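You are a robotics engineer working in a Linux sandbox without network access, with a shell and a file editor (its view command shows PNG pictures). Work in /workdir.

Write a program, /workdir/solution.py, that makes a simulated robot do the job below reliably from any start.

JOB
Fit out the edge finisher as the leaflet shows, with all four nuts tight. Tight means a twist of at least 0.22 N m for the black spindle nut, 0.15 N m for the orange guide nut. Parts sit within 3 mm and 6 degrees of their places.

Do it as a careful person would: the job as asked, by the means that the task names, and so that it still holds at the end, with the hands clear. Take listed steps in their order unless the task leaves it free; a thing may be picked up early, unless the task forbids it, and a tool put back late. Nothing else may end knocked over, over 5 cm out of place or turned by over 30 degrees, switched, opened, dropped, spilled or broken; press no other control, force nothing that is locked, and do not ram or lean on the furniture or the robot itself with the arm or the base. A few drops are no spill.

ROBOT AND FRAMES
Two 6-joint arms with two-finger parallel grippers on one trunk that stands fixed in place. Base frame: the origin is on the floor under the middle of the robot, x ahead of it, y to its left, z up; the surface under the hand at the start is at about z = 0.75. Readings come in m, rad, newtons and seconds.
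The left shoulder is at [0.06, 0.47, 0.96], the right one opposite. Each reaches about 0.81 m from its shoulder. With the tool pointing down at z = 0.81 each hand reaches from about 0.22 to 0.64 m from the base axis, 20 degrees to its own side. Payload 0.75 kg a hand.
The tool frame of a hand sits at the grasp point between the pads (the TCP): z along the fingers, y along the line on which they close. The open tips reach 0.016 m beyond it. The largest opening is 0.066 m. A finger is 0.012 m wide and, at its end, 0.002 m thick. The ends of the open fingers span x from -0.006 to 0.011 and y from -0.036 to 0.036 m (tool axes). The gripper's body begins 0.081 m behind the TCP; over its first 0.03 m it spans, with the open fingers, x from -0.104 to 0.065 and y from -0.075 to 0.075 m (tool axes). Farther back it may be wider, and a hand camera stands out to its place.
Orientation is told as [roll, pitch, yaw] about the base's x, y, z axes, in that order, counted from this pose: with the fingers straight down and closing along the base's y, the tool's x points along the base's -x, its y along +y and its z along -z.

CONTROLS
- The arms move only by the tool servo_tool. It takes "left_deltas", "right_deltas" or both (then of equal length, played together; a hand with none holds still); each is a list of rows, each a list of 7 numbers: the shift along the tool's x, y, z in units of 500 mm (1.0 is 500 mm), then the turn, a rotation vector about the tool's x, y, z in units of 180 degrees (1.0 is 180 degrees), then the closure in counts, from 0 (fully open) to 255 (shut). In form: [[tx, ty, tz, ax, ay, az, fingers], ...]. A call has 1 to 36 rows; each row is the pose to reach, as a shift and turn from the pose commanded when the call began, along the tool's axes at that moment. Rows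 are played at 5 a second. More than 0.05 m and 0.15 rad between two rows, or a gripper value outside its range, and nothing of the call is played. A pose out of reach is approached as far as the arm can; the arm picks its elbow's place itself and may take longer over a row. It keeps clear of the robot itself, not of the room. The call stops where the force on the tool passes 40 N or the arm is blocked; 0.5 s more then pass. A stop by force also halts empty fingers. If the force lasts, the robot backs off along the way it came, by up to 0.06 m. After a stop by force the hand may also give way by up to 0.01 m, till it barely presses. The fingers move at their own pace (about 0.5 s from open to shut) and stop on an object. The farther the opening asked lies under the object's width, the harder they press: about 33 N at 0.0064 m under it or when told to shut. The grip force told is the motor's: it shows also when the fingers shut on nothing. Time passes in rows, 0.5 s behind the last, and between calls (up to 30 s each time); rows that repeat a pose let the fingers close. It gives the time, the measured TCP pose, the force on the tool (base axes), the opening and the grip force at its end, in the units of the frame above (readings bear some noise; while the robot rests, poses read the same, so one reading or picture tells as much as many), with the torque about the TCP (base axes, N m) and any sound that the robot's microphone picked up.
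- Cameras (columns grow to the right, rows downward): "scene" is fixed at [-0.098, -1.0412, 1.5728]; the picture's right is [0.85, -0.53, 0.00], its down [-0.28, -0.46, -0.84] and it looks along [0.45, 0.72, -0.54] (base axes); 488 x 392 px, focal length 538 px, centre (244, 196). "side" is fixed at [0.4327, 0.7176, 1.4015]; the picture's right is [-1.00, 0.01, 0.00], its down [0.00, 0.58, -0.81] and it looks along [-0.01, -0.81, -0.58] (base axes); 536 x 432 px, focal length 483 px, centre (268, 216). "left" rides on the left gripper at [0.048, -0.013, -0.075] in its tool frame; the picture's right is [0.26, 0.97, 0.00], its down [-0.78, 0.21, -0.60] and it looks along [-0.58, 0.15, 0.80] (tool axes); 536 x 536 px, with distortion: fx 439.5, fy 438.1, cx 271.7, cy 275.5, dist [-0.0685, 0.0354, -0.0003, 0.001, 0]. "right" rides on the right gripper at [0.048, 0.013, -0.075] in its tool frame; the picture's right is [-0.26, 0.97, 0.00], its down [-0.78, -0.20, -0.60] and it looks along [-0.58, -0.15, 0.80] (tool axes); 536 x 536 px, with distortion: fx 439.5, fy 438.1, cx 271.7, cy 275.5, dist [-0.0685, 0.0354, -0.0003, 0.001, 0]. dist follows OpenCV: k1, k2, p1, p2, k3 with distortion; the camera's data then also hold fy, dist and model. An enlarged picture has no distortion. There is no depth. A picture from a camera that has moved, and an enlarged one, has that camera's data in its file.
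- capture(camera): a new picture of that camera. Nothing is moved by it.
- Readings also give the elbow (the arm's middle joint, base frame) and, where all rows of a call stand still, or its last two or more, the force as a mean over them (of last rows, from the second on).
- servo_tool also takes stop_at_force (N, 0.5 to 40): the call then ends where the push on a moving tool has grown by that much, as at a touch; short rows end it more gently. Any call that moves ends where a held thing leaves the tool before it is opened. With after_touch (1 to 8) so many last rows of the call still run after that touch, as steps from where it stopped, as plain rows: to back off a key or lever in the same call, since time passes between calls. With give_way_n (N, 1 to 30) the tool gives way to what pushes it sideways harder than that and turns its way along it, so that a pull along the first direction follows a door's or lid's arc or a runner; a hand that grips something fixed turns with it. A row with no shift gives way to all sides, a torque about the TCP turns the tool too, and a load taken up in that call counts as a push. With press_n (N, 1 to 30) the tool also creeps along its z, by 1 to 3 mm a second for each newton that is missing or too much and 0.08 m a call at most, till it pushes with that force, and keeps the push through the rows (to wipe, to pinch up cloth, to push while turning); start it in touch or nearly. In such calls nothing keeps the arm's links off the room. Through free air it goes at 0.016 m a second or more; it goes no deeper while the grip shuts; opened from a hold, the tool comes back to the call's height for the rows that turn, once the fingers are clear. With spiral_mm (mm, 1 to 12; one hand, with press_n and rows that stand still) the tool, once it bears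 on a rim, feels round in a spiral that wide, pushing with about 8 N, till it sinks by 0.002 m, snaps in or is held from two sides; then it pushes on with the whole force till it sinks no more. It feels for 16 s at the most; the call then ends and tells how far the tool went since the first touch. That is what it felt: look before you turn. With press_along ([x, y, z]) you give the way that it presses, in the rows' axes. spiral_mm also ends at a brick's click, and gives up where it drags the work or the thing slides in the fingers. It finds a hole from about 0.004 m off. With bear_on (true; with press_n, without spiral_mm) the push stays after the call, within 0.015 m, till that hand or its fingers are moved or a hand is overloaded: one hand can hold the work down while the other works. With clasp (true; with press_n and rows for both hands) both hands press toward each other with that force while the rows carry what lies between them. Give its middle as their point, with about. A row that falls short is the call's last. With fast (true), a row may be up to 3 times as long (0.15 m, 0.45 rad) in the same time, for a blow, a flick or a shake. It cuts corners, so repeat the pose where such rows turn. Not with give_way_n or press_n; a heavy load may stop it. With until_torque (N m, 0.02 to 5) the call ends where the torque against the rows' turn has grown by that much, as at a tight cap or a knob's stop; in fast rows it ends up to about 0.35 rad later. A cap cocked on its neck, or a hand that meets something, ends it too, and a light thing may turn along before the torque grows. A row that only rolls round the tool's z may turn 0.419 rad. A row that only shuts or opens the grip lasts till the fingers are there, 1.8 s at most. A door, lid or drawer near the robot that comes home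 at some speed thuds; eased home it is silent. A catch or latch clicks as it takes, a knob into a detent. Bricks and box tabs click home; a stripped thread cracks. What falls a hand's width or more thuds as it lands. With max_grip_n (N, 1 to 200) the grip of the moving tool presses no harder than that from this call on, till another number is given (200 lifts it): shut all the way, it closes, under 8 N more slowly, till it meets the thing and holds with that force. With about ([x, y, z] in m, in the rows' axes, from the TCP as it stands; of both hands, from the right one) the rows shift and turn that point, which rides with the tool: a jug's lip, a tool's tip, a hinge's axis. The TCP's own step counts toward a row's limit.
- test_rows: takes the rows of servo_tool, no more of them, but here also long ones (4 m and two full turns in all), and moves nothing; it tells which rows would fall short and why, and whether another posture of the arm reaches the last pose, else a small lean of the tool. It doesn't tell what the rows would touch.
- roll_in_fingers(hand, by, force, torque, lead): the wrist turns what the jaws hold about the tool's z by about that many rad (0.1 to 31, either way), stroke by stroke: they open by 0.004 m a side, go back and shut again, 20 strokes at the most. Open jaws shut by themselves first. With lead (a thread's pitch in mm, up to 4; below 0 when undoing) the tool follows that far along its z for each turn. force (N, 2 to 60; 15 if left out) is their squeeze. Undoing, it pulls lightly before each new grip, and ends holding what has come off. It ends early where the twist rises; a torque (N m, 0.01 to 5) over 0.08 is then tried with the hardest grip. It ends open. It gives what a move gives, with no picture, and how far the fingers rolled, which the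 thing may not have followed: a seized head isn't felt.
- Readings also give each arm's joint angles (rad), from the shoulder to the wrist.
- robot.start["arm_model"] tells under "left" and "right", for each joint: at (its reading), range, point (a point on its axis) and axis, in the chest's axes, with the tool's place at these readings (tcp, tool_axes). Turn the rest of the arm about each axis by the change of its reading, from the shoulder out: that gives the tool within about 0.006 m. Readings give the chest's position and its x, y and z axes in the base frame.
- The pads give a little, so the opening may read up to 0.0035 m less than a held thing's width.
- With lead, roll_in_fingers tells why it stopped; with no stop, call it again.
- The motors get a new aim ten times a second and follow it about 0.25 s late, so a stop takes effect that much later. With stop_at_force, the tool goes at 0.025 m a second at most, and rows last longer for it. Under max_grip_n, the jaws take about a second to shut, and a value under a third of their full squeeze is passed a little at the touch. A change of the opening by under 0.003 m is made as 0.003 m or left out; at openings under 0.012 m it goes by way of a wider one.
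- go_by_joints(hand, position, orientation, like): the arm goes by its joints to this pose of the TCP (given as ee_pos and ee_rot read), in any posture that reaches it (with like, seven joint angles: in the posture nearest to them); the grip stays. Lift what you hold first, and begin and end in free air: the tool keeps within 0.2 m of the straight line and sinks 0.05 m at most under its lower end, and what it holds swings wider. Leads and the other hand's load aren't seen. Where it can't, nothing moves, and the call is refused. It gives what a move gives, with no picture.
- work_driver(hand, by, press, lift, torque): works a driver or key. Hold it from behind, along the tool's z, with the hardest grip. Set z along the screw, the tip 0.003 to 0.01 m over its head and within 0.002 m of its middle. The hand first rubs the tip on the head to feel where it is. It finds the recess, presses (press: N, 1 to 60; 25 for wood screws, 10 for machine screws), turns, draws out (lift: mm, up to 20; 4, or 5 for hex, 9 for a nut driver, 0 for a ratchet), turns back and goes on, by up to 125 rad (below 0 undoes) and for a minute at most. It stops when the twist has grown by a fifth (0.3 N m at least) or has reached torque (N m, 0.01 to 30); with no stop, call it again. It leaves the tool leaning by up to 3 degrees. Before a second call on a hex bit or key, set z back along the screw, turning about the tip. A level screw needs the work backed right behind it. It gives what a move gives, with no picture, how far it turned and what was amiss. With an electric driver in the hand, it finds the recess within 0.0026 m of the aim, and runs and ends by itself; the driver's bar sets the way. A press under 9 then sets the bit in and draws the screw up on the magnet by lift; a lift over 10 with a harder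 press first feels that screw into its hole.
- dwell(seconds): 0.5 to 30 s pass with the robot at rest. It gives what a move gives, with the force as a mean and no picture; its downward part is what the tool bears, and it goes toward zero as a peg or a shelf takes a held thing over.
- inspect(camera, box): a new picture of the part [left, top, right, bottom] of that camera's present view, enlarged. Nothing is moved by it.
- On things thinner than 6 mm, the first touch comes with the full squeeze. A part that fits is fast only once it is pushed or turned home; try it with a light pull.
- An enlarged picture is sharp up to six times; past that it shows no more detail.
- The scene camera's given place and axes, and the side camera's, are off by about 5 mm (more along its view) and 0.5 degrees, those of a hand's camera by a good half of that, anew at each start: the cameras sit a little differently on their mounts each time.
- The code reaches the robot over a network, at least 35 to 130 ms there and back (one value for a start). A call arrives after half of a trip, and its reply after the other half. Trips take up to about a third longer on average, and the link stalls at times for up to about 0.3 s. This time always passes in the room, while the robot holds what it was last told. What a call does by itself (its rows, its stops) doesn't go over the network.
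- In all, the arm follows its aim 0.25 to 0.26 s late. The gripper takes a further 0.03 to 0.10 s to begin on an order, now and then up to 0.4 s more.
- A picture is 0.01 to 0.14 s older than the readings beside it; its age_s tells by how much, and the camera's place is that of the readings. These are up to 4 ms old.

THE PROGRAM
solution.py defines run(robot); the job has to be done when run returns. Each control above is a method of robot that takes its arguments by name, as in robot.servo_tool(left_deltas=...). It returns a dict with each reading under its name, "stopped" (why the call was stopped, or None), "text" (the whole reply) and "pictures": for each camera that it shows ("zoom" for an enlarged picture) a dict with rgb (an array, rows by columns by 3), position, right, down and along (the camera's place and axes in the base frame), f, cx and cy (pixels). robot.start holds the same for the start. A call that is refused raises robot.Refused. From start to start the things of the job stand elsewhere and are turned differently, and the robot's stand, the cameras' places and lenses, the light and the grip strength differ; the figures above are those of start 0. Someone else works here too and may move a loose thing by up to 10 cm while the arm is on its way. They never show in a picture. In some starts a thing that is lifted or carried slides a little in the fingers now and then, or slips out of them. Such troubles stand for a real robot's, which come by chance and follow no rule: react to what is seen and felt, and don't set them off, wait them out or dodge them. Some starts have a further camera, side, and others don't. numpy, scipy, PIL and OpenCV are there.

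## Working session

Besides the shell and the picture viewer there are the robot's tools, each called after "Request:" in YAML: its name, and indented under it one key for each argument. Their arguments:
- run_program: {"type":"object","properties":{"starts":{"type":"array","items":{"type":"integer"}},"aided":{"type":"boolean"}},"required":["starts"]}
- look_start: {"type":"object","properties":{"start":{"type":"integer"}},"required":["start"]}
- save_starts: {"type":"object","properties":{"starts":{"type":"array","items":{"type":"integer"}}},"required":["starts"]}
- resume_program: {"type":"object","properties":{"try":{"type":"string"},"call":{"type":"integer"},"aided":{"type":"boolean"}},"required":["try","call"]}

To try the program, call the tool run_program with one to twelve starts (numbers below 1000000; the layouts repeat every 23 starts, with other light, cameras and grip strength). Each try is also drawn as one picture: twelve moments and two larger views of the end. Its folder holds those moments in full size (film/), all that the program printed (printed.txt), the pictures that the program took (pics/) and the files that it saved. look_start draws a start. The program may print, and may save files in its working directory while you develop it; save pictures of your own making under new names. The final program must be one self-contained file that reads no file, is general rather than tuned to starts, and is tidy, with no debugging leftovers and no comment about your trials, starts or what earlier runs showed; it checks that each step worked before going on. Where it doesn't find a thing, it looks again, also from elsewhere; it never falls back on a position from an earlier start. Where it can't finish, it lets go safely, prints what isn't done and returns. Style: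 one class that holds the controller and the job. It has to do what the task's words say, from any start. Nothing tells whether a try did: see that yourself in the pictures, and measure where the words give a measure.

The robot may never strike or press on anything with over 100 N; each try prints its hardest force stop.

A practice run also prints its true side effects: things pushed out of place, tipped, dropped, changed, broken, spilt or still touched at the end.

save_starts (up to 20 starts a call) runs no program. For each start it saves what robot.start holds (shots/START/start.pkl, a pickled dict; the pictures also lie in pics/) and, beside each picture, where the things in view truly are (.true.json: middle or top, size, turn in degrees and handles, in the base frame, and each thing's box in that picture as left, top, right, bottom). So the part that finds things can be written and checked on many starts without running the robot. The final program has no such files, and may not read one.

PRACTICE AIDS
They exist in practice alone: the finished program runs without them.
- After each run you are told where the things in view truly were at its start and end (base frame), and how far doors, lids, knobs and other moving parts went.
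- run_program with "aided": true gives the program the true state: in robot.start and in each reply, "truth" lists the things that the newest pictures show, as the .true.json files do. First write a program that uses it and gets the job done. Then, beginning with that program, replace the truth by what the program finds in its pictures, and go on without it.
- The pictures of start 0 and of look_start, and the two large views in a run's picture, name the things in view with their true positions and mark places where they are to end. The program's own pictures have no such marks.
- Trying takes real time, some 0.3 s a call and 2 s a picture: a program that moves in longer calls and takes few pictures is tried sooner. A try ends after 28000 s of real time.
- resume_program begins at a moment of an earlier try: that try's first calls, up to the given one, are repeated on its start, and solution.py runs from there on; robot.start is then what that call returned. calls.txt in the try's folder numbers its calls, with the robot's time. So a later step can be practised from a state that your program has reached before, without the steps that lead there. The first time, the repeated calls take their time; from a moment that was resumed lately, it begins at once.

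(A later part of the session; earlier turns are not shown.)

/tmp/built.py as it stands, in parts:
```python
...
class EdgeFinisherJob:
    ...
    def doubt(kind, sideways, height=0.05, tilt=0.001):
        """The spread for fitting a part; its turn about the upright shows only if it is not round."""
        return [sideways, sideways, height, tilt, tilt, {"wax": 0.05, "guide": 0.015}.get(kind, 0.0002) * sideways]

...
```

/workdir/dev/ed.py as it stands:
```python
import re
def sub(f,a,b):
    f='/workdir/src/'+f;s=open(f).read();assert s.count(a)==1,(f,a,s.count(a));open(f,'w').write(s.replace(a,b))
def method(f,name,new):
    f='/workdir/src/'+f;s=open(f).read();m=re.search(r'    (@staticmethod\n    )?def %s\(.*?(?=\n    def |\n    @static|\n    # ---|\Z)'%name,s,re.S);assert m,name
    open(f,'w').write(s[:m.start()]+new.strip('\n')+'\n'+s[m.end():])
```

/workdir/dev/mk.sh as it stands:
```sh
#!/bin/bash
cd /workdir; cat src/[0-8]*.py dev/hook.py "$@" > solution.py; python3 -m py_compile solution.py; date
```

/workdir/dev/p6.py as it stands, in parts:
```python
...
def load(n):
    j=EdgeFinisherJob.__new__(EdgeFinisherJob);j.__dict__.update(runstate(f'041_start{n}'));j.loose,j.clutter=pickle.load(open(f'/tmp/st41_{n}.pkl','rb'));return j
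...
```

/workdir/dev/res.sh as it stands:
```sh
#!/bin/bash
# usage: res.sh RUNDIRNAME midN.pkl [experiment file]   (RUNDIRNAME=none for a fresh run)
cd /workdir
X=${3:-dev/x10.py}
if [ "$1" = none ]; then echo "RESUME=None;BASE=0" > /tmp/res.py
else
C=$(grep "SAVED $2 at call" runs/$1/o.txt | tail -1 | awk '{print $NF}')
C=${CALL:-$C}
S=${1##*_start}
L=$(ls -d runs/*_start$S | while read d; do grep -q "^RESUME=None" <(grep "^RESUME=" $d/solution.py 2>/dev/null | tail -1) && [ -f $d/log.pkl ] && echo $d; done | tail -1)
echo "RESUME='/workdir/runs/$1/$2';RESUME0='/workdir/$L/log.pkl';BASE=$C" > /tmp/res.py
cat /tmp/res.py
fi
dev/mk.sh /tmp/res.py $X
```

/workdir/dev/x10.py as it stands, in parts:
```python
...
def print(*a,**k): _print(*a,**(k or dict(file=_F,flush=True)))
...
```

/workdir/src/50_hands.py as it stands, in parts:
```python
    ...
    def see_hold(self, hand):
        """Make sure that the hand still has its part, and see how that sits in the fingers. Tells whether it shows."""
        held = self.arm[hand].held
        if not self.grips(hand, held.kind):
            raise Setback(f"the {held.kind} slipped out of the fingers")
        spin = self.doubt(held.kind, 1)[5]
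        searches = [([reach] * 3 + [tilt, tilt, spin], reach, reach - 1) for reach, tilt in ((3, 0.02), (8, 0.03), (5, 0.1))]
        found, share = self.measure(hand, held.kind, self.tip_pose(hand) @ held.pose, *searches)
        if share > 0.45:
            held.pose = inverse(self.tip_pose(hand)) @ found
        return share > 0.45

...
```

```bash
cd /workdir && awk '/^#10(7|8|9)[0-9]|^#11[01][0-9]/' runs/046_start5/o.txt | cut -c1-190 | head -48; echo; grep -B4 -A8 "^#669" runs/046_start1/o.txt | cut -c1-190; echo; grep -B3 -A5 "^#725" runs/046_start4/o.txt | cut -c1-190
```

```text
#1073    locate d [ 0.9 -0.1  0.1] [ 0.1 -0.1 -0.1] share 0.85 at [-146.5  -16.1  -51.9] tilt [-0.   0.1] w 42.0 ([0.349, 0.045, 0.756], 72.0, 0)
#1080    see_hold d [-1.5  0.3  2.8] [2.  0.2 0.1] share 0.87 at [-145.8  -15.2  -26. ] tilt [-2.1  0.2] w 23.0 ([0.349, 0.044, 0.78], 72.0, 0)
#1086    see_hold d [-0.3 -0.2 -0.2] [ 0.1  0.  -0.2] share 0.84 at [-59.8   0.9  34.6] tilt [-0.1 -0.2] w 23.0 ([0.436, 0.06, 0.841], 90.0, 2)
#1088    sight [0. 0. 0.] [0. 0. 0.]
#1095    sink left 0.4 in 4 F [-12.0, 10.0, 1.0] [-59.5   0.   19. ]
#1097    see_hold d [ 0.3 -0.  -0.2] [-0.  0.  0.] share 0.84 at [-59.6  -0.3  18.8] tilt [ 0.7 -0.9] w 23.0 ([0.436, 0.059, 0.825], 90.0, 3)
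#1102    !! force left [-16.7, 17.6, 14.4]
#1102    sink left 8.5 in 4 F [-17.0, 18.0, 14.0] [-59.4  -0.5   9.5]
#1105    !! force left [-19.2, 19.7, 12.0]
#1106    !! force left [-22.1, 21.5, 15.5]
#1107    !! force left [-21.9, 21.1, 19.3]
#1107    sink left 8.3 in 4 F [-22.0, 21.0, 19.0] [-59.2  -0.6   9.3]
#1110    !! force left [-20.2, 19.5, 12.5]
#1112    !! force left [-19.0, 19.1, 20.8]
#1112    sink left 8.2 in 4 F [-19.0, 19.0, 21.0] [-59.3  -0.8   9.2]
#1115    sink left 0.7 in 2 F [-2.0, -2.0, 9.0] [-59.7  -0.4   1.7]
#1115    let go at [-59.7  -0.4   1.7] tilt [ 1.1 -1.2] F [-2.0, -2.0, 9.0]

#662    see_hold d [-0.1  0.  -0. ] [0.1 0.1 0. ] share 0.74 at [12.1 49.9 70.3] tilt [0.4 0.5] w 31.9 ([0.457, -0.04, 0.88], 55.0, 1)
#663       start_thread Tz 0.05 T [-0.13, 0.64, 0.02] F [14.0, 14.0, 0.0] yaw -1.62 w 31.9
#663    let go at [12.5 49.9 69.4] tilt [-0.1 -0.4] F [14.0, 14.0, 0.0]
#665 STROKES right lean 0.1 [ 2.24 -0.66]
#669    settle [-1.7 -1.3 -2.6] in 1 overtravel [ 0.3  0.3 -1.6] [ -1.5  -1.2 -15.4]
#680    gauge d [-0.1 -0.4 -0. ] [ 0.  -0.1  0. ] share 0.76 at [11.8 50.1 69.4] tilt [-0.   0.1] w 46.0 ([0.457, -0.04, 0.879], 43.0, 0)
#682       stroke Tz -0.05 T [0.3, -0.15, 0.1] F [-12.0, -14.0, -3.0] yaw -0.67 w 32.5
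#687    gauge d [-0.1 -0.5 -0. ] [ 0. -0.  0.] share 0.77 at [11.7 50.  68.7] tilt [-0.  0.] w 46.5 ([0.457, -0.04, 0.878], -112.0, 0)
#689       stroke Tz -0.01 T [0.3, -0.19, 0.06] F [-9.0, -12.0, 1.0] yaw -0.67 w 33.4
#693    gauge d [-0.4 -0.4 -0.1] [ 0. -0. -0.] share 0.74 at [11.7 50.3 67.9] tilt [-0.  0.] w 46.4 ([0.457, -0.04, 0.878], 83.0, 0)
#695       stroke Tz -0.05 T [0.13, 0.06, 0.06] F [-6.0, -8.0, 1.0] yaw -0.67 w 32.5
#699    gauge d [-0.2 -0.4 -0. ] [ 0. -0.  0.] share 0.76 at [11.8 50.2 67.2] tilt [-0.  0.] w 46.5 ([0.457, -0.04, 0.877], -82.0, 0)
#701       stroke Tz -0.04 T [0.28, -0.2, 0.09] F [-11.0, -14.0, 0.0] yaw -0.67 w 33.4

#717       start_thread Tz -0.11 T [-0.14, 0.02, 0.09] F [-7.0, -10.0, -2.0] yaw -0.40 w 32.0
#717    let go at [ 11.4 -50.2  89.1] tilt [-0.2 -0.3] F [-7.0, -10.0, -2.0]
#719 STROKES right lean 0.2 [ 2.12 -0.48]
#725    settle [-0.4 -0.4 -1.3] in 4 overtravel [ 0.3 -0.  -0.8] [ -1.3  -1.1 -12.2]
#733    gauge d [-0.3 -0.2 -0.4] [ 0. -0.  0.] share 0.77 at [ 12.2 -50.3  88.7] tilt [-0. -0.] w 46.0 ([0.457, -0.04, 0.899], 52.0, 0)
#735       stroke Tz -0.09 T [0.02, 0.03, 0.09] F [-10.0, -14.0, 1.0] yaw -0.47 w 32.9
#745    gauge d [-0.3  0.1 -0.3] [-0.  -0.1  0. ] share 0.77 at [ 12.  -50.2  87.8] tilt [-0. -0.] w 45.9 ([0.457, -0.04, 0.898], -97.0, 0)
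#747       stroke Tz -0.03 T [-0.14, 0.15, 0.0] F [6.0, 6.0, 10.0] yaw -0.47 w 32.9
#751    gauge d [-0.4  0.1 -0.2] [-0.1  0.  -0. ] share 0.76 at [ 11.9 -50.2  87.1] tilt [-0.   0.1] w 45.8 ([0.457, -0.04, 0.897], 108.0, 0)
```

```bash
cd /workdir && grep -h "^#" runs/04[46]_start*/o.txt | grep -E "(check|see)_hold" | grep -E "w 2[23]\.[0-9]" | grep -E ", (9[01]|89)\.0, [0-9]+\)" | cut -c1-170 | head -20; cat dev/p6.py dev/r1.py; ls runs/041_start8 runs/043_start8 | head -40; grep -v "^#.*  " runs/043_start8/o.txt | head -20
```

```text
#1001    check_hold d [-0.3  0.   0.4] [-0.2  0.   0. ] share 0.86 at [-59.1   0.5  33.8] tilt [0.3 0. ] w 23.0 ([0.386, 0.111, 0.841], 90.0, 0)
#829    check_hold d [ 3.2  0.3 -0.9] [0.4 0.9 0.2] share 0.82 at [-60.4   3.2  34.2] tilt [0.5 0.9] w 23.1 ([0.384, 0.112, 0.841], 90.0, 2)
#967    check_hold d [-0.5  0.  -0. ] [ 0.   0.1 -0.1] share 0.85 at [-59.9   1.2  32.6] tilt [ 0.2 -0.3] w 23.0 ([0.435, 0.061, 0.839], 90.0, 1)
#981    check_hold d [ 0.9 -0.2  0. ] [-0.   0.3 -0. ] share 0.83 at [-59.    1.   35.1] tilt [0.6 1. ] w 22.9 ([0.436, -0.039, 0.842], 90.0, 2)
#978    see_hold d [ 0.8 -0.1  0.1] [ 0.3  0.2 -0. ] share 0.86 at [-60.5   1.2  34. ] tilt [0.4 0.5] w 23.0 ([0.385, -0.09, 0.841], 89.0, 0)
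#989    see_hold d [-0.1  0.1  0.1] [ 0.2  0.  -0. ] share 0.86 at [-60.4  -0.4  18.6] tilt [-0.4 -0.7] w 23.0 ([0.385, -0.091, 0.826], 90.0, 2)
#1231    see_hold d [ 0.8  0.1 -3. ] [0.  0.1 0.1] share 0.85 at [-59.7  -0.5  29.2] tilt [-0.2 -0.2] w 23.0 ([0.436, -0.04, 0.837], 90.0, 0)
#1247    see_hold d [-0.  -0.  -0.2] [-0.1  0.  -0.1] share 0.86 at [-61.4   0.5  16.5] tilt [ 0.2 -0.5] w 23.0 ([0.434, -0.039, 0.824], 90.0, 1)
#908    see_hold d [ 0.6 -0.   0.4] [-0.1  0.2  0. ] share 0.86 at [-60.2   0.5  32.3] tilt [ 0.1 -0.1] w 23.0 ([0.385, 0.01, 0.84], 90.0, 1)
#924    see_hold d [-0.1  0.   0.2] [-0.   0.1 -0.1] share 0.87 at [-60.2   0.3  17.6] tilt [-0.4 -0.5] w 23.0 ([0.385, 0.01, 0.825], 90.0, 1)
#1086    see_hold d [-0.3 -0.2 -0.2] [ 0.1  0.  -0.2] share 0.84 at [-59.8   0.9  34.6] tilt [-0.1 -0.2] w 23.0 ([0.436, 0.06, 0.841], 90.0, 2)
#1097    see_hold d [ 0.3 -0.  -0.2] [-0.  0.  0.] share 0.84 at [-59.6  -0.3  18.8] tilt [ 0.7 -0.9] w 23.0 ([0.436, 0.059, 0.825], 90.0, 3)
#886    see_hold d [ 0.7  0.  -0.4] [-0.2  0.3 -0. ] share 0.83 at [-59.9   0.2  34.6] tilt [-0.   0.5] w 23.0 ([0.385, -0.09, 0.842], 90.0, 0)
#896    see_hold d [ 0.1 -0.1  0.1] [-0.   0.  -0.1] share 0.84 at [-60.2  -0.2  17.6] tilt [0.3 1.1] w 23.0 ([0.384, -0.091, 0.825], 90.0, 1)
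from off import *
def load(n):
    j=EdgeFinisherJob.__new__(EdgeFinisherJob);j.__dict__.update(runstate(f'041_start{n}'));j.loose,j.clutter=pickle.load(open(f'/tmp/st41_{n}.pkl','rb'));return j
if __name__=='__main__':
  for n,kind,w in ((2,'orange nut',(145,-54)),(8,'orange nut',(115,-93)),(9,'spacer',(156,-51)),(7,'black nut',(130,-86)),(0,'collar',(134,41)),(10,'collar',(116,-112))):
    j=load(n);p=min([q for q in j.loose if q.kind==kind],key=lambda q:np.linalg.norm(q.place[:2,3]-w));rel=j.relief(p)
    c=apply(j.machine@p.place,UP*(PARTS[kind].height-3))
    for h in HANDS:
      out=[]
      for rolls in ([0],[-.3,.3],[-.6,.6],[-1,1],[-1.5,1.5]):
        H,T,Q=[a.ravel() for a in np.meshgrid(np.arange(-2,2,.08),np.arange(.3,1.15,.04),rolls,indexing='ij')]
        R=(Rotation.from_euler('z',H[:,None])*Rotation.from_euler('y',-T[:,None])*Rotation.from_euler('z',Q[:,None])).as_matrix()@TOOL_DOWN
        tips=np.tile(np.eye(4),(len(R),1,1));tips[:,:3,:3]=R;tips[:,:3,3]=c+(4.9*R[:,:,0]*np.sign(R[:,2:,0])+2.2*R[:,:,1]*np.sign(R[:,2:,1]))
        cost,room=j.rate(h,0,tips,rel,30);k=cost.argmin()
        if room.any(): 
            k=k if np.isfinite(cost[k]) else np.where(room!=0,room,-99).argmax()
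            pts=j.hand_points(h,0);cl=np.array([j.clearance(rel,tips[k][None],q[None])[0] for q in pts]);m=cl.argmin()
            out.append('  c%.1f room %.1f H%.2f T%.2f Q%.1f d%.0f lim %s at %s'%(cost[k],room[k],H[k],T[k],Q[k],np.linalg.norm(j.stretch(j.arm[h],tips[k])),pts[m].round(),apply(inverse(j.machine)@tips[k],pts[m]).round()))
      if out: print(n,kind,h);print('\n'.join(out))
from off import *
ims=[]
for n in sys.argv[1:]:
    j=EdgeFinisherJob.__new__(EdgeFinisherJob);j.__dict__.update(runstate(f'041_start{n}'))
    im=cv2.applyColorMap(np.clip(30*np.sqrt(j.relief()+PLATE_HEIGHT),0,255).astype('u1')[::-1,::-1],cv2.COLORMAP_JET)[120:700]
    im=cv2.resize(im,None,fx=.52,fy=.52,interpolation=cv2.INTER_AREA);cv2.putText(im,n,(5,20),0,.7,(255,255,255),2);ims.append(im)
while len(ims)%3: ims.append(0*ims[0])
cv2.imwrite('/workdir/v/a.png',np.vstack([np.hstack(ims[i:i+3]) for i in range(0,len(ims),3)]))
runs/041_start8:
calls.txt
film
film.png
log.pkl
mid.pkl
o.txt
pics
printed.txt
solution.py
state.pkl
views.pkl

runs/043_start8:
calls.txt
film
film.png
log.pkl
m_0097.pkl
m_0133.pkl
m_0169.pkl
m_0205.pkl
m_0241.pkl
m_0277.pkl
m_0313.pkl
m_0349.pkl
m_0385.pkl
m_0421.pkl
m_0457.pkl
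m_0514.pkl
mid.pkl
mid0.pkl
o.txt
o_0097.jpg
o_0133.jpg
o_0169.jpg
o_0205.jpg
o_0241.jpg
o_0277.jpg
o_0313.jpg
#93 STOCK missing [] weakest [('orange nut', 2.43), ('spacer', 2.46), ('felt', 2.46)]
SAVED mid.pkl at call 93
Setback: the orange nut is no longer where it was.
#129 STOCK missing [] weakest [('orange nut', 2.38), ('spacer', 2.47), ('felt', 2.47)]
Setback: the orange nut is no longer where it was.
#165 STOCK missing [] weakest [('orange nut', 2.26), ('collar', 2.43), ('felt', 2.46)]
Setback: the orange nut is no longer where it was.
#201 STOCK missing [] weakest [('orange nut', 2.42), ('felt', 2.46), ('spacer', 2.46)]
Setback: the orange nut is no longer where it was.
#237 STOCK missing [] weakest [('orange nut', 2.34), ('collar', 2.39), ('spacer', 2.42)]
Setback: the orange nut is no longer where it was.
#273 STOCK missing [] weakest [('orange nut', 2.36), ('spacer', 2.41), ('collar', 2.44)]
Setback: the orange nut is no longer where it was.
#309 STOCK missing [] weakest [('orange nut', 2.3), ('collar', 2.44), ('spacer', 2.44)]
Setback: the orange nut is no longer where it was.
#345 STOCK missing [] weakest [('collar', 2.26), ('orange nut', 2.35), ('spacer', 2.41)]
Setback: the orange nut is no longer where it was.
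#381 STOCK missing [] weakest [('collar', 2.33), ('spacer', 2.43), ('felt', 2.46)]
Setback: the orange nut is no longer where it was.
#417 STOCK missing [] weakest [('orange nut', 2.36), ('spacer', 2.43), ('felt', 2.48)]
```

View /workdir/runs/043_start8/pics/000_scene.png

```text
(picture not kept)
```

```bash
cd /workdir/dev && cat > e_tmp.py <<'E'
from ed import *
sub('50_hands.py','''        spin = self.doubt(held.kind, 1)[5]
        searches = [([reach] * 3 + [tilt, tilt, spin], reach, reach - 1) for reach, tilt in ((3, 0.02), (8, 0.03), (5, 0.1))]
''','''        spin, flat_sided = self.doubt(held.kind, 1)[5], held.kind == "guide"
        searches = [([reach] * 3 + [0.002 if flat_sided else tilt, tilt, spin], reach, reach - 1)
                    for reach, tilt in ((3, 0.02), (8, 0.03), (5, 0.1))]
''')
E
python e_tmp.py && cd .. && dev/res.sh none x
```

```text
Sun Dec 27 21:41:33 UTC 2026
```

Request:
run_program:
  starts: [12,13,14,15,16,17,18,19,20,21,22]

```text
start 12: the program ran to its end; ended at 2468 s after 1468 calls; force stops 0; side effects: none; picture: runs/047_start12/film.png
truly, at the start (base frame, m): steel collar middle [0.625, 0.288, 0.754], turned -70.0 degrees; sanding drum middle [0.45, 0.253, 0.771], turned 144.0 degrees; steel collar middle [0.306, 0.115, 0.754], turned 100.0 degrees; steel collar middle [0.61, -0.319, 0.754], turned -178.0 degrees; grooved burnisher middle [0.402, -0.337, 0.766], turned -66.0 degrees; brass spacer middle [0.265, -0.335, 0.756], turned -134.0 degrees; felt buff middle [0.548, -0.217, 0.759], turned -4.0 degrees; steel collar middle [0.364, -0.254, 0.754], turned 6.0 degrees; strap guide middle [0.367, -0.084, 0.756], turned 103.0 degrees; beeswax stick middle [0.616, -0.266, 0.777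], turned -165.0 degrees; little gum jar middle [0.655, 0.192, 0.77], turned 18.0 degrees; black spindle nut middle [0.63, 0.09, 0.758], turned 69.0 degrees; orange guide nut middle [0.293, 0.296, 0.758], turned -22.0 degrees; black spindle nut middle [0.276, -0.137, 0.758], turned 74.0 degrees; orange guide nut middle [0.523, -0.332, 0.758], turned 10.0 degrees; care tray middle [0.446, 0.45, 0.764], turned -90.0 degrees
truly, at the end (base frame, m): steel collar middle [0.508, 0.01, 0.806], turned -99.0 degrees; sanding drum middle [0.507, 0.01, 0.832], turned 174.0 degrees; steel collar middle [0.507, 0.011, 0.857], turned 159.0 degrees; steel collar middle [0.506, -0.09, 0.806], turned -148.0 degrees; grooved burnisher middle [0.507, -0.091, 0.827], turned -96.0 degrees; brass spacer middle [0.507, -0.09, 0.849], turned -154.0 degrees; felt buff middle [0.507, -0.09, 0.864], turned -24.0 degrees; steel collar middle [0.507, -0.09, 0.877], turned 65.0 degrees; strap guide middle [0.434, -0.039, 0.808], turned 90.0 degrees; beeswax stick middle [0.556, -0.147, 0.829], turned -179.0 degrees; little gum jar middle [0.552, 0.063, 0.822], turned 3.0 degrees; black spindle nut middle [0.507, 0.01, 0.87], turned -1.0 degrees; orange guide nut middle [0.435, 0.055, 0.822], turned -66.0 degrees; black spindle nut middle [0.507, -0.09, 0.89], turned -61.0 degrees; orange guide nut middle [0.435, -0.135, 0.822], turned -8.0 degrees; scrap tray middle [0.445, -0.483, 0.763], turned -90.0 degrees

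start 13: the program ran to its end; ended at 1163 s after 838 calls; force stops 0; side effects: none; picture: runs/047_start13/film.png
truly, at the start (base frame, m): steel collar middle [0.36, 0.166, 0.754], turned 65.0 degrees; sanding drum middle [0.332, 0.344, 0.771], turned 140.0 degrees; steel collar middle [0.611, 0.213, 0.754], turned 146.0 degrees; steel collar middle [0.548, -0.151, 0.754], turned -8.0 degrees; grooved burnisher middle [0.349, -0.035, 0.766], turned -89.0 degrees; brass spacer middle [0.306, -0.139, 0.756], turned 4.0 degrees; felt buff middle [0.364, 0.045, 0.759], turned -120.0 degrees; steel collar middle [0.6, 0.016, 0.754], turned 132.0 degrees; strap guide middle [0.293, 0.112, 0.756], turned 90.0 degrees; beeswax stick middle [0.636, -0.168, 0.777], turned -115.0 degrees; little gum jar middle [0.45, 0.299, 0.77], turned 60.0 degrees; black spindle nut middle [0.433, 0.382, 0.758], turned -116.0 degrees; orange guide nut middle [0.63, 0.337, 0.758], turned 73.0 degrees; black spindle nut middle [0.394, -0.216, 0.758], turned 72.0 degrees; orange guide nut middle [0.392, -0.091, 0.758], turned -8.0 degrees; scrap tray middle [0.445, -0.383, 0.763], turned -90.0 degrees
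truly, at the end (base frame, m): steel collar middle [0.507, 0.11, 0.806], turned 32.0 degrees; sanding drum middle [0.506, 0.11, 0.832], turned 104.0 degrees; steel collar middle [0.507, 0.01, 0.806], turned 168.0 degrees; steel collar middle [0.507, 0.111, 0.857], turned 52.0 degrees; grooved burnisher middle [0.506, 0.01, 0.827], turned -81.0 degrees; brass spacer middle [0.507, 0.01, 0.849], turned 25.0 degrees; felt buff middle [0.507, 0.01, 0.864], turned -150.0 degrees; steel collar middle [0.6, 0.016, 0.754], turned 132.0 degrees; strap guide middle [0.293, 0.112, 0.756], turned 90.0 degrees; beeswax stick middle [0.555, -0.046, 0.829], turned -91.0 degrees; little gum jar middle [0.553, 0.163, 0.822], turned 50.0 degrees; black spindle nut middle [0.433, 0.382, 0.758], turned -116.0 degrees; orange guide nut middle [0.63, 0.337, 0.758], turned 73.0 degrees; black spindle nut middle [0.394, -0.216, 0.758], turned 72.0 degrees; orange guide nut middle [0.392, -0.091, 0.758], turned -8.0 degrees; scrap tray middle [0.445, -0.383, 0.763], turned -90.0 degrees

start 14: the program ran to its end; ended at 2387 s after 1417 calls; force stops 0; side effects: none; picture: runs/047_start14/film.png
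truly, at the start (base frame, m): steel collar middle [0.526, 0.136, 0.756], turned 128.0 degrees; sanding drum middle [0.335, 0.224, 0.771], turned 144.0 degrees; steel collar middle [0.23, 0.348, 0.754], turned 46.0 degrees; steel collar middle [0.237, -0.08, 0.754], turned -105.0 degrees; grooved burnisher middle [0.237, -0.261, 0.766], turned 124.0 degrees; brass spacer middle [0.334, -0.216, 0.756], turned 9.0 degrees; felt buff middle [0.495, -0.102, 0.759], turned -22.0 degrees; steel collar middle [0.296, -0.147, 0.754], turned -167.0 degrees; strap guide middle [0.231, 0.095, 0.756], turned 102.0 degrees; beeswax stick middle [0.444, -0.234, 0.777], turned 158.0 degrees; little gum jar middle [0.461, 0.228, 0.77], turned -26.0 degrees; black spindle nut middle [0.23, 0.249, 0.758], turned 93.0 degrees; orange guide nut middle [0.376, 0.364, 0.758], turned 92.0 degrees; black spindle nut middle [0.3, -0.09, 0.758], turned 97.0 degrees; orange guide nut middle [0.24, -0.13, 0.758], turned -101.0 degrees; leaflet middle [0.671, 0.043, 0.883], turned -89.0 degrees
truly, at the end (base frame, m): steel collar middle [0.407, 0.11, 0.857], turned -130.0 degrees; sanding drum middle [0.407, 0.111, 0.832], turned 173.0 degrees; steel collar middle [0.408, 0.11, 0.806], turned -5.0 degrees; steel collar middle [0.407, 0.01, 0.877], turned 65.0 degrees; grooved burnisher middle [0.407, 0.01, 0.827], turned 33.0 degrees; brass spacer middle [0.407, 0.011, 0.849], turned 66.0 degrees; felt buff middle [0.407, 0.01, 0.864], turned -53.0 degrees; steel collar middle [0.407, 0.01, 0.806], turned 143.0 degrees; strap guide middle [0.336, 0.059, 0.808], turned 90.0 degrees; beeswax stick middle [0.456, -0.045, 0.829], turned 179.0 degrees; little gum jar middle [0.452, 0.163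, 0.822], turned -6.0 degrees; black spindle nut middle [0.407, 0.11, 0.87], turned -90.0 degrees; orange guide nut middle [0.335, 0.155, 0.822], turned 27.0 degrees; black spindle nut middle [0.407, 0.01, 0.89], turned 24.0 degrees; orange guide nut middle [0.335, -0.035, 0.822], turned -79.0 degrees; green casket middle [0.378, -0.57, 0.792], turned -90.0 degrees

start 15: the program ran to its end; ended at 901 s after 597 calls; force stops 0; side effects: none; picture: runs/047_start15/film.png
truly, at the start (base frame, m): steel collar middle [0.334, 0.342, 0.754], turned 160.0 degrees; sanding drum middle [0.529, 0.352, 0.771], turned -156.0 degrees; steel collar middle [0.427, 0.216, 0.754], turned 16.0 degrees; steel collar middle [0.671, -0.155, 0.754], turned -44.0 degrees; grooved burnisher middle [0.243, -0.216, 0.766], turned 17.0 degrees; brass spacer middle [0.547, -0.03, 0.756], turned 121.0 degrees; felt buff middle [0.261, -0.055, 0.759], turned -92.0 degrees; steel collar middle [0.274, -0.122, 0.754], turned -89.0 degrees; strap guide middle [0.297, 0.106, 0.756], turned -85.0 degrees; beeswax stick middle [0.419, -0.295, 0.777], turned -107.0 degrees; little gum jar middle [0.55, 0.282, 0.77], turned 26.0 degrees; black spindle nut middle [0.232, 0.155, 0.758], turned 144.0 degrees; orange guide nut middle [0.258, 0.253, 0.758], turned -143.0 degrees; black spindle nut middle [0.486, -0.259, 0.758], turned -13.0 degrees; orange guide nut middle [0.41, -0.184, 0.758], turned 157.0 degrees
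truly, at the end (base frame, m): steel collar middle [0.334, 0.342, 0.754], turned 160.0 degrees; sanding drum middle [0.457, 0.06, 0.832], turned 164.0 degrees; steel collar middle [0.457, 0.06, 0.806], turned -4.0 degrees; steel collar middle [0.671, -0.155, 0.754], turned -44.0 degrees; grooved burnisher middle [0.457, -0.04, 0.827], turned -24.0 degrees; brass spacer middle [0.547, -0.03, 0.756], turned 121.0 degrees; felt buff middle [0.261, -0.055, 0.759], turned -92.0 degrees; steel collar middle [0.457, -0.04, 0.806], turned -142.0 degrees; strap guide middle [0.297, 0.106, 0.756], turned -85.0 degrees; beeswax stick middle [0.505, -0.096, 0.829], turned -90.0 degrees; little gum jar middle [0.502, 0.113, 0.822], turned 6.0 degrees; black spindle nut middle [0.232, 0.155, 0.758], turned 144.0 degrees; orange guide nut middle [0.258, 0.253, 0.758], turned -143.0 degrees; black spindle nut middle [0.486, -0.259, 0.758], turned -13.0 degrees; orange guide nut middle [0.41, -0.184, 0.758], turned 157.0 degrees; care tray middle [0.396, 0.5, 0.764], turned -90.0 degrees

start 16: the program ran to its end; ended at 1070 s after 799 calls; force stops 0; side effects: none; picture: runs/047_start16/film.png
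truly, at the start (base frame, m): steel collar middle [0.617, 0.325, 0.754], turned 86.0 degrees; sanding drum middle [0.523, 0.337, 0.771], turned 114.0 degrees; steel collar middle [0.596, 0.045, 0.754], turned 81.0 degrees; steel collar middle [0.568, -0.095, 0.754], turned -38.0 degrees; grooved burnisher middle [0.433, -0.169, 0.766], turned 82.0 degrees; brass spacer middle [0.39, -0.231, 0.756], turned 83.0 degrees; felt buff middle [0.525, -0.181, 0.759], turned -167.0 degrees; steel collar middle [0.616, -0.205, 0.754], turned -136.0 degrees; strap guide middle [0.358, -0.041, 0.756], turned -90.0 degrees; beeswax stick middle [0.413, -0.102, 0.777], turned 104.0 degrees; little gum jar middle [0.337, 0.375, 0.77], turned 123.0 degrees; black spindle nut middle [0.381, 0.158, 0.758], turned -132.0 degrees; orange guide nut middle [0.293, 0.265, 0.758], turned -111.0 degrees; black spindle nut middle [0.291, -0.149, 0.758], turned -83.0 degrees; orange guide nut middle [0.457, -0.09, 0.758], turned 83.0 degrees; scrap tray middle [0.445, -0.383, 0.763], turned -90.0 degrees
truly, at the end (base frame, m): steel collar middle [0.508, 0.11, 0.806], turned 58.0 degrees; sanding drum middle [0.507, 0.11, 0.832], turned 95.0 degrees; steel collar middle [0.596, 0.045, 0.754], turned 81.0 degrees; steel collar middle [0.507, 0.01, 0.806], turned -52.0 degrees; grooved burnisher middle [0.507, 0.009, 0.827], turned 153.0 degrees; brass spacer middle [0.506, 0.01, 0.849], turned 162.0 degrees; felt buff middle [0.507, 0.01, 0.864], turned -106.0 degrees; steel collar middle [0.507, 0.11, 0.857], turned -76.0 degrees; strap guide middle [0.358, -0.041, 0.756], turned -90.0 degrees; beeswax stick middle [0.555, -0.045, 0.829], turned 0.0 degrees; little gum jar middle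 [0.552, 0.163, 0.822], turned 103.0 degrees; black spindle nut middle [0.381, 0.158, 0.758], turned -132.0 degrees; orange guide nut middle [0.293, 0.265, 0.758], turned -111.0 degrees; black spindle nut middle [0.291, -0.149, 0.758], turned -83.0 degrees; orange guide nut middle [0.457, -0.09, 0.758], turned 83.0 degrees; care tray middle [0.446, 0.55, 0.764], turned -90.0 degrees

start 17: the program ran to its end; ended at 2518 s after 1483 calls; force stops 0; side effects: none; picture: runs/047_start17/film.png
truly, at the start (base frame, m): steel collar middle [0.252, 0.323, 0.754], turned 145.0 degrees; sanding drum middle [0.367, 0.381, 0.771], turned 118.0 degrees; steel collar middle [0.34, 0.008, 0.754], turned 93.0 degrees; steel collar middle [0.33, -0.083, 0.754], turned 44.0 degrees; grooved burnisher middle [0.561, 0.061, 0.766], turned -154.0 degrees; brass spacer middle [0.572, -0.138, 0.756], turned 69.0 degrees; felt buff middle [0.446, -0.14, 0.759], turned -24.0 degrees; steel collar middle [0.217, 0.057, 0.754], turned -179.0 degrees; strap guide middle [0.277, 0.067, 0.756], turned -95.0 degrees; beeswax stick middle [0.358, -0.202, 0.777], turned -145.0 degrees; little gum jar middle [0.449, 0.35, 0.77], turned 54.0 degrees; black spindle nut middle [0.55, 0.227, 0.758], turned 91.0 degrees; orange guide nut middle [0.499, 0.443, 0.758], turned -178.0 degrees; black spindle nut middle [0.557, -0.079, 0.758], turned 146.0 degrees; orange guide nut middle [0.334, -0.143, 0.758], turned 125.0 degrees; scrap tray middle [0.395, -0.333, 0.763], turned -90.0 degrees
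truly, at the end (base frame, m): steel collar middle [0.457, 0.161, 0.806], turned 125.0 degrees; sanding drum middle [0.457, 0.16, 0.832], turned 99.0 degrees; steel collar middle [0.457, 0.06, 0.877], turned 31.0 degrees; steel collar middle [0.457, 0.06, 0.806], turned 54.0 degrees; grooved burnisher middle [0.457, 0.06, 0.827], turned -164.0 degrees; brass spacer middle [0.457, 0.06, 0.849], turned 32.0 degrees; felt buff middle [0.457, 0.06, 0.864], turned 40.0 degrees; steel collar middle [0.457, 0.16, 0.857], turned 141.0 degrees; strap guide middle [0.385, 0.11, 0.808], turned -90.0 degrees; beeswax stick middle [0.504, 0.003, 0.829], turned 179.0 degrees; little gum jar middle [0.503, 0.214, 0.822], turned 45.0 degrees; black spindle nut middle [0.457, 0.16, 0.87], turned -61.0 degrees; orange guide nut middle [0.385, 0.205, 0.822], turned 128.0 degrees; black spindle nut middle [0.457, 0.06, 0.89], turned -41.0 degrees; orange guide nut middle [0.385, 0.015, 0.822], turned 102.0 degrees; green casket middle [0.428, -0.52, 0.792], turned -90.0 degrees

start 18: the program ran to its end; ended at 1201 s after 890 calls; force stops 0; side effects: none; picture: runs/047_start18/film.png
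truly, at the start (base frame, m): steel collar middle [0.446, 0.186, 0.754], turned 166.0 degrees; sanding drum middle [0.297, 0.198, 0.771], turned -11.0 degrees; steel collar middle [0.333, 0.017, 0.754], turned -9.0 degrees; steel collar middle [0.599, -0.197, 0.754], turned -99.0 degrees; grooved burnisher middle [0.606, -0.279, 0.766], turned -47.0 degrees; brass spacer middle [0.659, -0.345, 0.756], turned -60.0 degrees; felt buff middle [0.491, -0.34, 0.759], turned 163.0 degrees; steel collar middle [0.306, -0.429, 0.754], turned 89.0 degrees; strap guide middle [0.294, -0.158, 0.756], turned -88.0 degrees; beeswax stick middle [0.422, -0.331, 0.777], turned -30.0 degrees; little gum jar middle [0.388, 0.03, 0.77], turned 16.0 degrees; black spindle nut middle [0.526, 0.074, 0.758], turned 168.0 degrees; orange guide nut middle [0.288, 0.102, 0.758], turned 44.0 degrees; black spindle nut middle [0.296, -0.364, 0.758], turned 75.0 degrees; orange guide nut middle [0.352, -0.301, 0.758], turned -148.0 degrees; scrap tray middle [0.445, -0.583, 0.763], turned -90.0 degrees
truly, at the end (base frame, m): steel collar middle [0.507, -0.091, 0.857], turned 126.0 degrees; sanding drum middle [0.507, -0.09, 0.832], turned -41.0 degrees; steel collar middle [0.507, -0.09, 0.806], turned -29.0 degrees; steel collar middle [0.599, -0.197, 0.754], turned -99.0 degrees; grooved burnisher middle [0.507, -0.19, 0.827], turned 2.0 degrees; brass spacer middle [0.507, -0.19, 0.849], turned -41.0 degrees; felt buff middle [0.507, -0.19, 0.864], turned 174.0 degrees; steel collar middle [0.507, -0.19, 0.806], turned 62.0 degrees; strap guide middle [0.294, -0.158, 0.756], turned -88.0 degrees; beeswax stick middle [0.555, -0.247, 0.829], turned -90.0 degrees; little gum jar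 middle [0.552, -0.038, 0.822], turned 26.0 degrees; black spindle nut middle [0.526, 0.074, 0.758], turned 168.0 degrees; orange guide nut middle [0.288, 0.102, 0.758], turned 44.0 degrees; black spindle nut middle [0.296, -0.364, 0.758], turned 75.0 degrees; orange guide nut middle [0.352, -0.301, 0.758], turned -148.0 degrees; scrap tray middle [0.445, -0.583, 0.763], turned -90.0 degrees

start 19: the program ran to its end; ended at 1869 s after 1124 calls; force stops 0; side effects: none; picture: runs/047_start19/film.png
truly, at the start (base frame, m): steel collar middle [0.349, 0.215, 0.754], turned 179.0 degrees; sanding drum middle [0.654, 0.105, 0.771], turned -15.0 degrees; steel collar middle [0.637, 0.329, 0.754], turned -173.0 degrees; steel collar middle [0.421, -0.06, 0.754], turned 90.0 degrees; grooved burnisher middle [0.352, -0.154, 0.766], turned 133.0 degrees; brass spacer middle [0.35, 0.049, 0.756], turned 111.0 degrees; felt buff middle [0.561, -0.201, 0.759], turned 85.0 degrees; steel collar middle [0.444, -0.158, 0.754], turned -144.0 degrees; strap guide middle [0.429, 0.163, 0.756], turned -91.0 degrees; beeswax stick middle [0.654, -0.279, 0.777], turned -5.0 degrees; little gum jar middle [0.553, 0.248, 0.77], turned -150.0 degrees; black spindle nut middle [0.481, 0.325, 0.758], turned -175.0 degrees; orange guide nut middle [0.485, 0.162, 0.758], turned 110.0 degrees; black spindle nut middle [0.373, -0.264, 0.758], turned -175.0 degrees; orange guide nut middle [0.66, -0.163, 0.758], turned -162.0 degrees; scrap tray middle [0.495, -0.433, 0.763], turned -90.0 degrees
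truly, at the end (base frame, m): steel collar middle [0.349, 0.215, 0.754], turned 179.0 degrees; sanding drum middle [0.662, 0.146, 0.771], turned -16.0 degrees; steel collar middle [0.557, 0.061, 0.806], turned 156.0 degrees; steel collar middle [0.557, -0.041, 0.806], turned 130.0 degrees; grooved burnisher middle [0.352, -0.154, 0.766], turned 133.0 degrees; brass spacer middle [0.35, 0.049, 0.756], turned 111.0 degrees; felt buff middle [0.561, -0.201, 0.759], turned 85.0 degrees; steel collar middle [0.444, -0.158, 0.754], turned -144.0 degrees; strap guide middle [0.429, 0.163, 0.756], turned -91.0 degrees; beeswax stick middle [0.605, -0.096, 0.829], turned 0.0 degrees; little gum jar middle [0.603, 0.113, 0.822], turned -130.0 degrees; black spindle nut middle [0.481, 0.325, 0.758], turned -175.0 degrees; orange guide nut middle [0.485, 0.162, 0.758], turned 110.0 degrees; black spindle nut middle [0.373, -0.264, 0.758], turned -175.0 degrees; orange guide nut middle [0.66, -0.163, 0.758], turned -162.0 degrees; scrap tray middle [0.495, -0.433, 0.763], turned -90.0 degrees

start 20: the program ran to its end; ended at 2286 s after 1390 calls; force stops 0; side effects: none; picture: runs/047_start20/film.png
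truly, at the start (base frame, m): steel collar middle [0.532, 0.242, 0.754], turned 26.0 degrees; sanding drum middle [0.467, 0.392, 0.771], turned -152.0 degrees; steel collar middle [0.448, 0.306, 0.754], turned -72.0 degrees; steel collar middle [0.514, -0.248, 0.754], turned -74.0 degrees; grooved burnisher middle [0.3, -0.232, 0.766], turned 162.0 degrees; brass spacer middle [0.298, -0.084, 0.756], turned 26.0 degrees; felt buff middle [0.366, -0.115, 0.759], turned 154.0 degrees; steel collar middle [0.579, -0.171, 0.754], turned -43.0 degrees; strap guide middle [0.284, 0.108, 0.756], turned -116.0 degrees; beeswax stick middle [0.245, -0.038, 0.777], turned -90.0 degrees; little gum jar middle [0.3, 0.399, 0.77], turned 180.0 degrees; black spindle nut middle [0.551, 0.338, 0.758], turned 29.0 degrees; orange guide nut middle [0.287, 0.299, 0.758], turned -94.0 degrees; black spindle nut middle [0.217, -0.266, 0.758], turned -172.0 degrees; orange guide nut middle [0.504, -0.11, 0.758], turned -153.0 degrees; scrap tray middle [0.395, -0.383, 0.763], turned -90.0 degrees
truly, at the end (base frame, m): steel collar middle [0.457, 0.01, 0.806], turned 16.0 degrees; sanding drum middle [0.457, 0.11, 0.832], turned 176.0 degrees; steel collar middle [0.457, 0.11, 0.806], turned -90.0 degrees; steel collar middle [0.457, 0.11, 0.857], turned -55.0 degrees; grooved burnisher middle [0.457, 0.01, 0.827], turned 91.0 degrees; brass spacer middle [0.457, 0.01, 0.849], turned 46.0 degrees; felt buff middle [0.457, 0.01, 0.864], turned 113.0 degrees; steel collar middle [0.456, 0.01, 0.877], turned -24.0 degrees; strap guide middle [0.386, 0.06, 0.808], turned -90.0 degrees; beeswax stick middle [0.505, -0.046, 0.829], turned -90.0 degrees; little gum jar middle [0.504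, 0.162, 0.822], turned -167.0 degrees; black spindle nut middle [0.457, 0.11, 0.87], turned -121.0 degrees; orange guide nut middle [0.385, 0.155, 0.822], turned -121.0 degrees; black spindle nut middle [0.457, 0.01, 0.89], turned 35.0 degrees; orange guide nut middle [0.385, -0.035, 0.822], turned 161.0 degrees; green casket middle [0.428, -0.57, 0.792], turned -90.0 degrees

start 21: the program ran to its end; ended at 898 s after 623 calls; force stops 0; side effects: none; picture: runs/047_start21/film.png
truly, at the start (base frame, m): steel collar middle [0.333, 0.351, 0.754], turned -68.0 degrees; sanding drum middle [0.556, 0.291, 0.771], turned -170.0 degrees; steel collar middle [0.387, 0.266, 0.754], turned 171.0 degrees; steel collar middle [0.341, -0.231, 0.754], turned -30.0 degrees; grooved burnisher middle [0.275, -0.188, 0.766], turned -74.0 degrees; brass spacer middle [0.604, 0.052, 0.756], turned 163.0 degrees; felt buff middle [0.637, -0.144, 0.759], turned 52.0 degrees; steel collar middle [0.508, -0.218, 0.754], turned -2.0 degrees; strap guide middle [0.316, 0.005, 0.756], turned 72.0 degrees; beeswax stick middle [0.616, -0.241, 0.777], turned -49.0 degrees; little gum jar middle [0.327, 0.275, 0.77], turned -69.0 degrees; black spindle nut middle [0.407, 0.394, 0.758], turned -8.0 degrees; orange guide nut middle [0.402, 0.21, 0.758], turned -99.0 degrees; black spindle nut middle [0.515, -0.102, 0.758], turned 180.0 degrees; orange guide nut middle [0.362, -0.165, 0.758], turned 85.0 degrees; scrap tray middle [0.445, -0.383, 0.763], turned -90.0 degrees
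truly, at the end (base frame, m): steel collar middle [0.333, 0.351, 0.754], turned -68.0 degrees; sanding drum middle [0.507, 0.11, 0.832], turned 170.0 degrees; steel collar middle [0.507, 0.11, 0.806], turned 160.0 degrees; steel collar middle [0.341, -0.231, 0.754], turned -30.0 degrees; grooved burnisher middle [0.508, 0.01, 0.827], turned -155.0 degrees; brass spacer middle [0.604, 0.052, 0.756], turned 163.0 degrees; felt buff middle [0.637, -0.144, 0.759], turned 52.0 degrees; steel collar middle [0.506, 0.01, 0.806], turned -32.0 degrees; strap guide middle [0.316, 0.005, 0.756], turned 72.0 degrees; beeswax stick middle [0.555, -0.046, 0.829], turned -89.0 degrees; little gum jar middle [0.552, 0.163, 0.822], turned -59.0 degrees; black spindle nut middle [0.407, 0.394, 0.758], turned -8.0 degrees; orange guide nut middle [0.402, 0.21, 0.758], turned -99.0 degrees; black spindle nut middle [0.515, -0.102, 0.758], turned 180.0 degrees; orange guide nut middle [0.362, -0.165, 0.758], turned 85.0 degrees; care tray middle [0.446, 0.55, 0.764], turned -90.0 degrees

start 22: the program ran to its end; ended at 2130 s after 1240 calls; force stops 0; side effects: none; picture: runs/047_start22/film.png
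truly, at the start (base frame, m): steel collar middle [0.555, 0.092, 0.754], turned -7.0 degrees; sanding drum middle [0.408, 0.145, 0.771], turned 176.0 degrees; steel collar middle [0.291, 0.078, 0.754], turned 93.0 degrees; steel collar middle [0.389, -0.29, 0.754], turned -47.0 degrees; grooved burnisher middle [0.592, -0.309, 0.766], turned -101.0 degrees; brass spacer middle [0.335, -0.039, 0.756], turned 85.0 degrees; felt buff middle [0.586, -0.201, 0.759], turned -64.0 degrees; steel collar middle [0.264, -0.272, 0.754], turned 33.0 degrees; strap guide middle [0.272, -0.104, 0.756], turned -88.0 degrees; beeswax stick middle [0.405, -0.353, 0.777], turned 77.0 degrees; little gum jar middle [0.554, 0.151, 0.77], turned 15.0 degrees; black spindle nut middle [0.374, 0.212, 0.758], turned -125.0 degrees; orange guide nut middle [0.218, 0.086, 0.758], turned 89.0 degrees; black spindle nut middle [0.517, -0.264, 0.758], turned 92.0 degrees; orange guide nut middle [0.537, -0.372, 0.758], turned -124.0 degrees; scrap tray middle [0.395, -0.533, 0.763], turned -90.0 degrees
truly, at the end (base frame, m): steel collar middle [0.457, -0.141, 0.877], turned 13.0 degrees; sanding drum middle [0.457, -0.04, 0.832], turned -145.0 degrees; steel collar middle [0.457, -0.04, 0.857], turned 72.0 degrees; steel collar middle [0.457, -0.04, 0.806], turned -25.0 degrees; grooved burnisher middle [0.458, -0.14, 0.827], turned -51.0 degrees; brass spacer middle [0.458, -0.14, 0.849], turned 125.0 degrees; felt buff middle [0.457, -0.14, 0.864], turned -4.0 degrees; steel collar middle [0.457, -0.141, 0.806], turned 69.0 degrees; strap guide middle [0.385, -0.09, 0.808], turned -90.0 degrees; beeswax stick middle [0.505, -0.196, 0.829], turned 90.0 degrees; little gum jar middle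 [0.503, 0.012, 0.822], turned -5.0 degrees; black spindle nut middle [0.457, -0.14, 0.89], turned 125.0 degrees; orange guide nut middle [0.385, -0.185, 0.822], turned 100.0 degrees; black spindle nut middle [0.457, -0.04, 0.87], turned 32.0 degrees; orange guide nut middle [0.385, 0.005, 0.822], turned -121.0 degrees; scrap tray middle [0.395, -0.533, 0.763], turned -90.0 degrees
```

```bash
cd /workdir; for k in 12 13 14 15 16 17 18 19 20 21 22; do echo "== $k"; grep -E "Setback|Stopped|Trace|!!|RESCUE" runs/047_start$k/o.txt | cut -c1-150 | uniq | head -14; done; python - <<'E'
import pickle,numpy as np
s=pickle.load(open('/workdir/shots/0/start.pkl','rb'));print(np.round(s['arm_model']['left']['range'],2).tolist())
E
```

```text
== 12
#111 RESCUE black nut left at [133. 131.] cost 3.1 lean 0.60 head -0.89 cant 0.00 DRAG [-42.  42.   0.]
#443    !! stopped in row 7 (right hand): the held thing left the tool; the commanded pose is now the measured one None
Setback: the right arm did not get where it was sent (stopped in row 7 (right hand): the held thing left the tool; the commanded pose is now the measu
== 13
#219    !! stopped in row 5 (left hand): the held thing left the tool; the commanded pose is now the measured one None
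Setback: the left arm did not get where it was sent (stopped in row 5 (left hand): the held thing left the tool; the commanded pose is now the measure
Setback: there is no room to take the collar to its place.
Stopped: the collar could not be fitted to the long spindle.
== 14
#111 RESCUE guide left at [-164.   34.] cost 2.4 lean 0.50 head -2.59 cant -0.40 DRAG [40.  0.  0.]
#392    !! short row 3 (row 3: the arm would meet the robot's body; short by 0.007 m and 0.0 rad)
Setback: the right arm did not get where it was sent (right hand out of reach, approached as far as the arm can).
Setback: the collar is no longer where it was.
#1092    !! force left [-16.2, 19.1, 16.4]
#1093    !! force left [-18.7, 23.5, 20.1]
== 15
Setback: there is no room to take the spacer to its place.
Stopped: the spacer could not be fitted to the long spindle.
== 16
Setback: there is no room to take the collar to its place.
Stopped: the collar could not be fitted to the long spindle.
== 17
#111 RESCUE burnisher left at [115. -50.] cost 3.0 lean 0.50 head -1.29 cant 0.00 DRAG [30. 52.  0.]
Setback: the burnisher is no longer where it was.
#162 RESCUE burnisher right at [ 119. -130.] cost 5.7 lean 0.60 head 0.90 cant 0.00 DRAG [ 35. -20.   0.]
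Setback: the wax does not sit at its place on the square socket.
== 18
#117 RESCUE burnisher right at [ 112. -139.] cost 0.4 lean 0.12 head -0.34 cant 0.00 PINCH [ 0.7  0.  13.4]
Setback: the collar is no longer where it was.
Setback: there is no room to take the collar to its place.
Stopped: the collar could not be fitted to the long spindle.
== 19
#111 RESCUE drum left at [109.  95.] cost 10.1 lean 0.75 head -1.08 cant -0.57 DRAG [26. 97.  0.]
Setback: no drum is to be seen.
Stopped: the drum could not be fitted to the short spindle.
== 20
Setback: the jar is no longer where it was.
== 21
Setback: there is no room to take the spacer to its place.
Stopped: the spacer could not be fitted to the long spindle.
== 22
[[-3.05, 3.05], [-1.82, 1.22], [0.0, 0.0], [0.03, 3.11], [-3.05, 3.05], [-1.83, 2.2], [-3.05, 3.05]]
```

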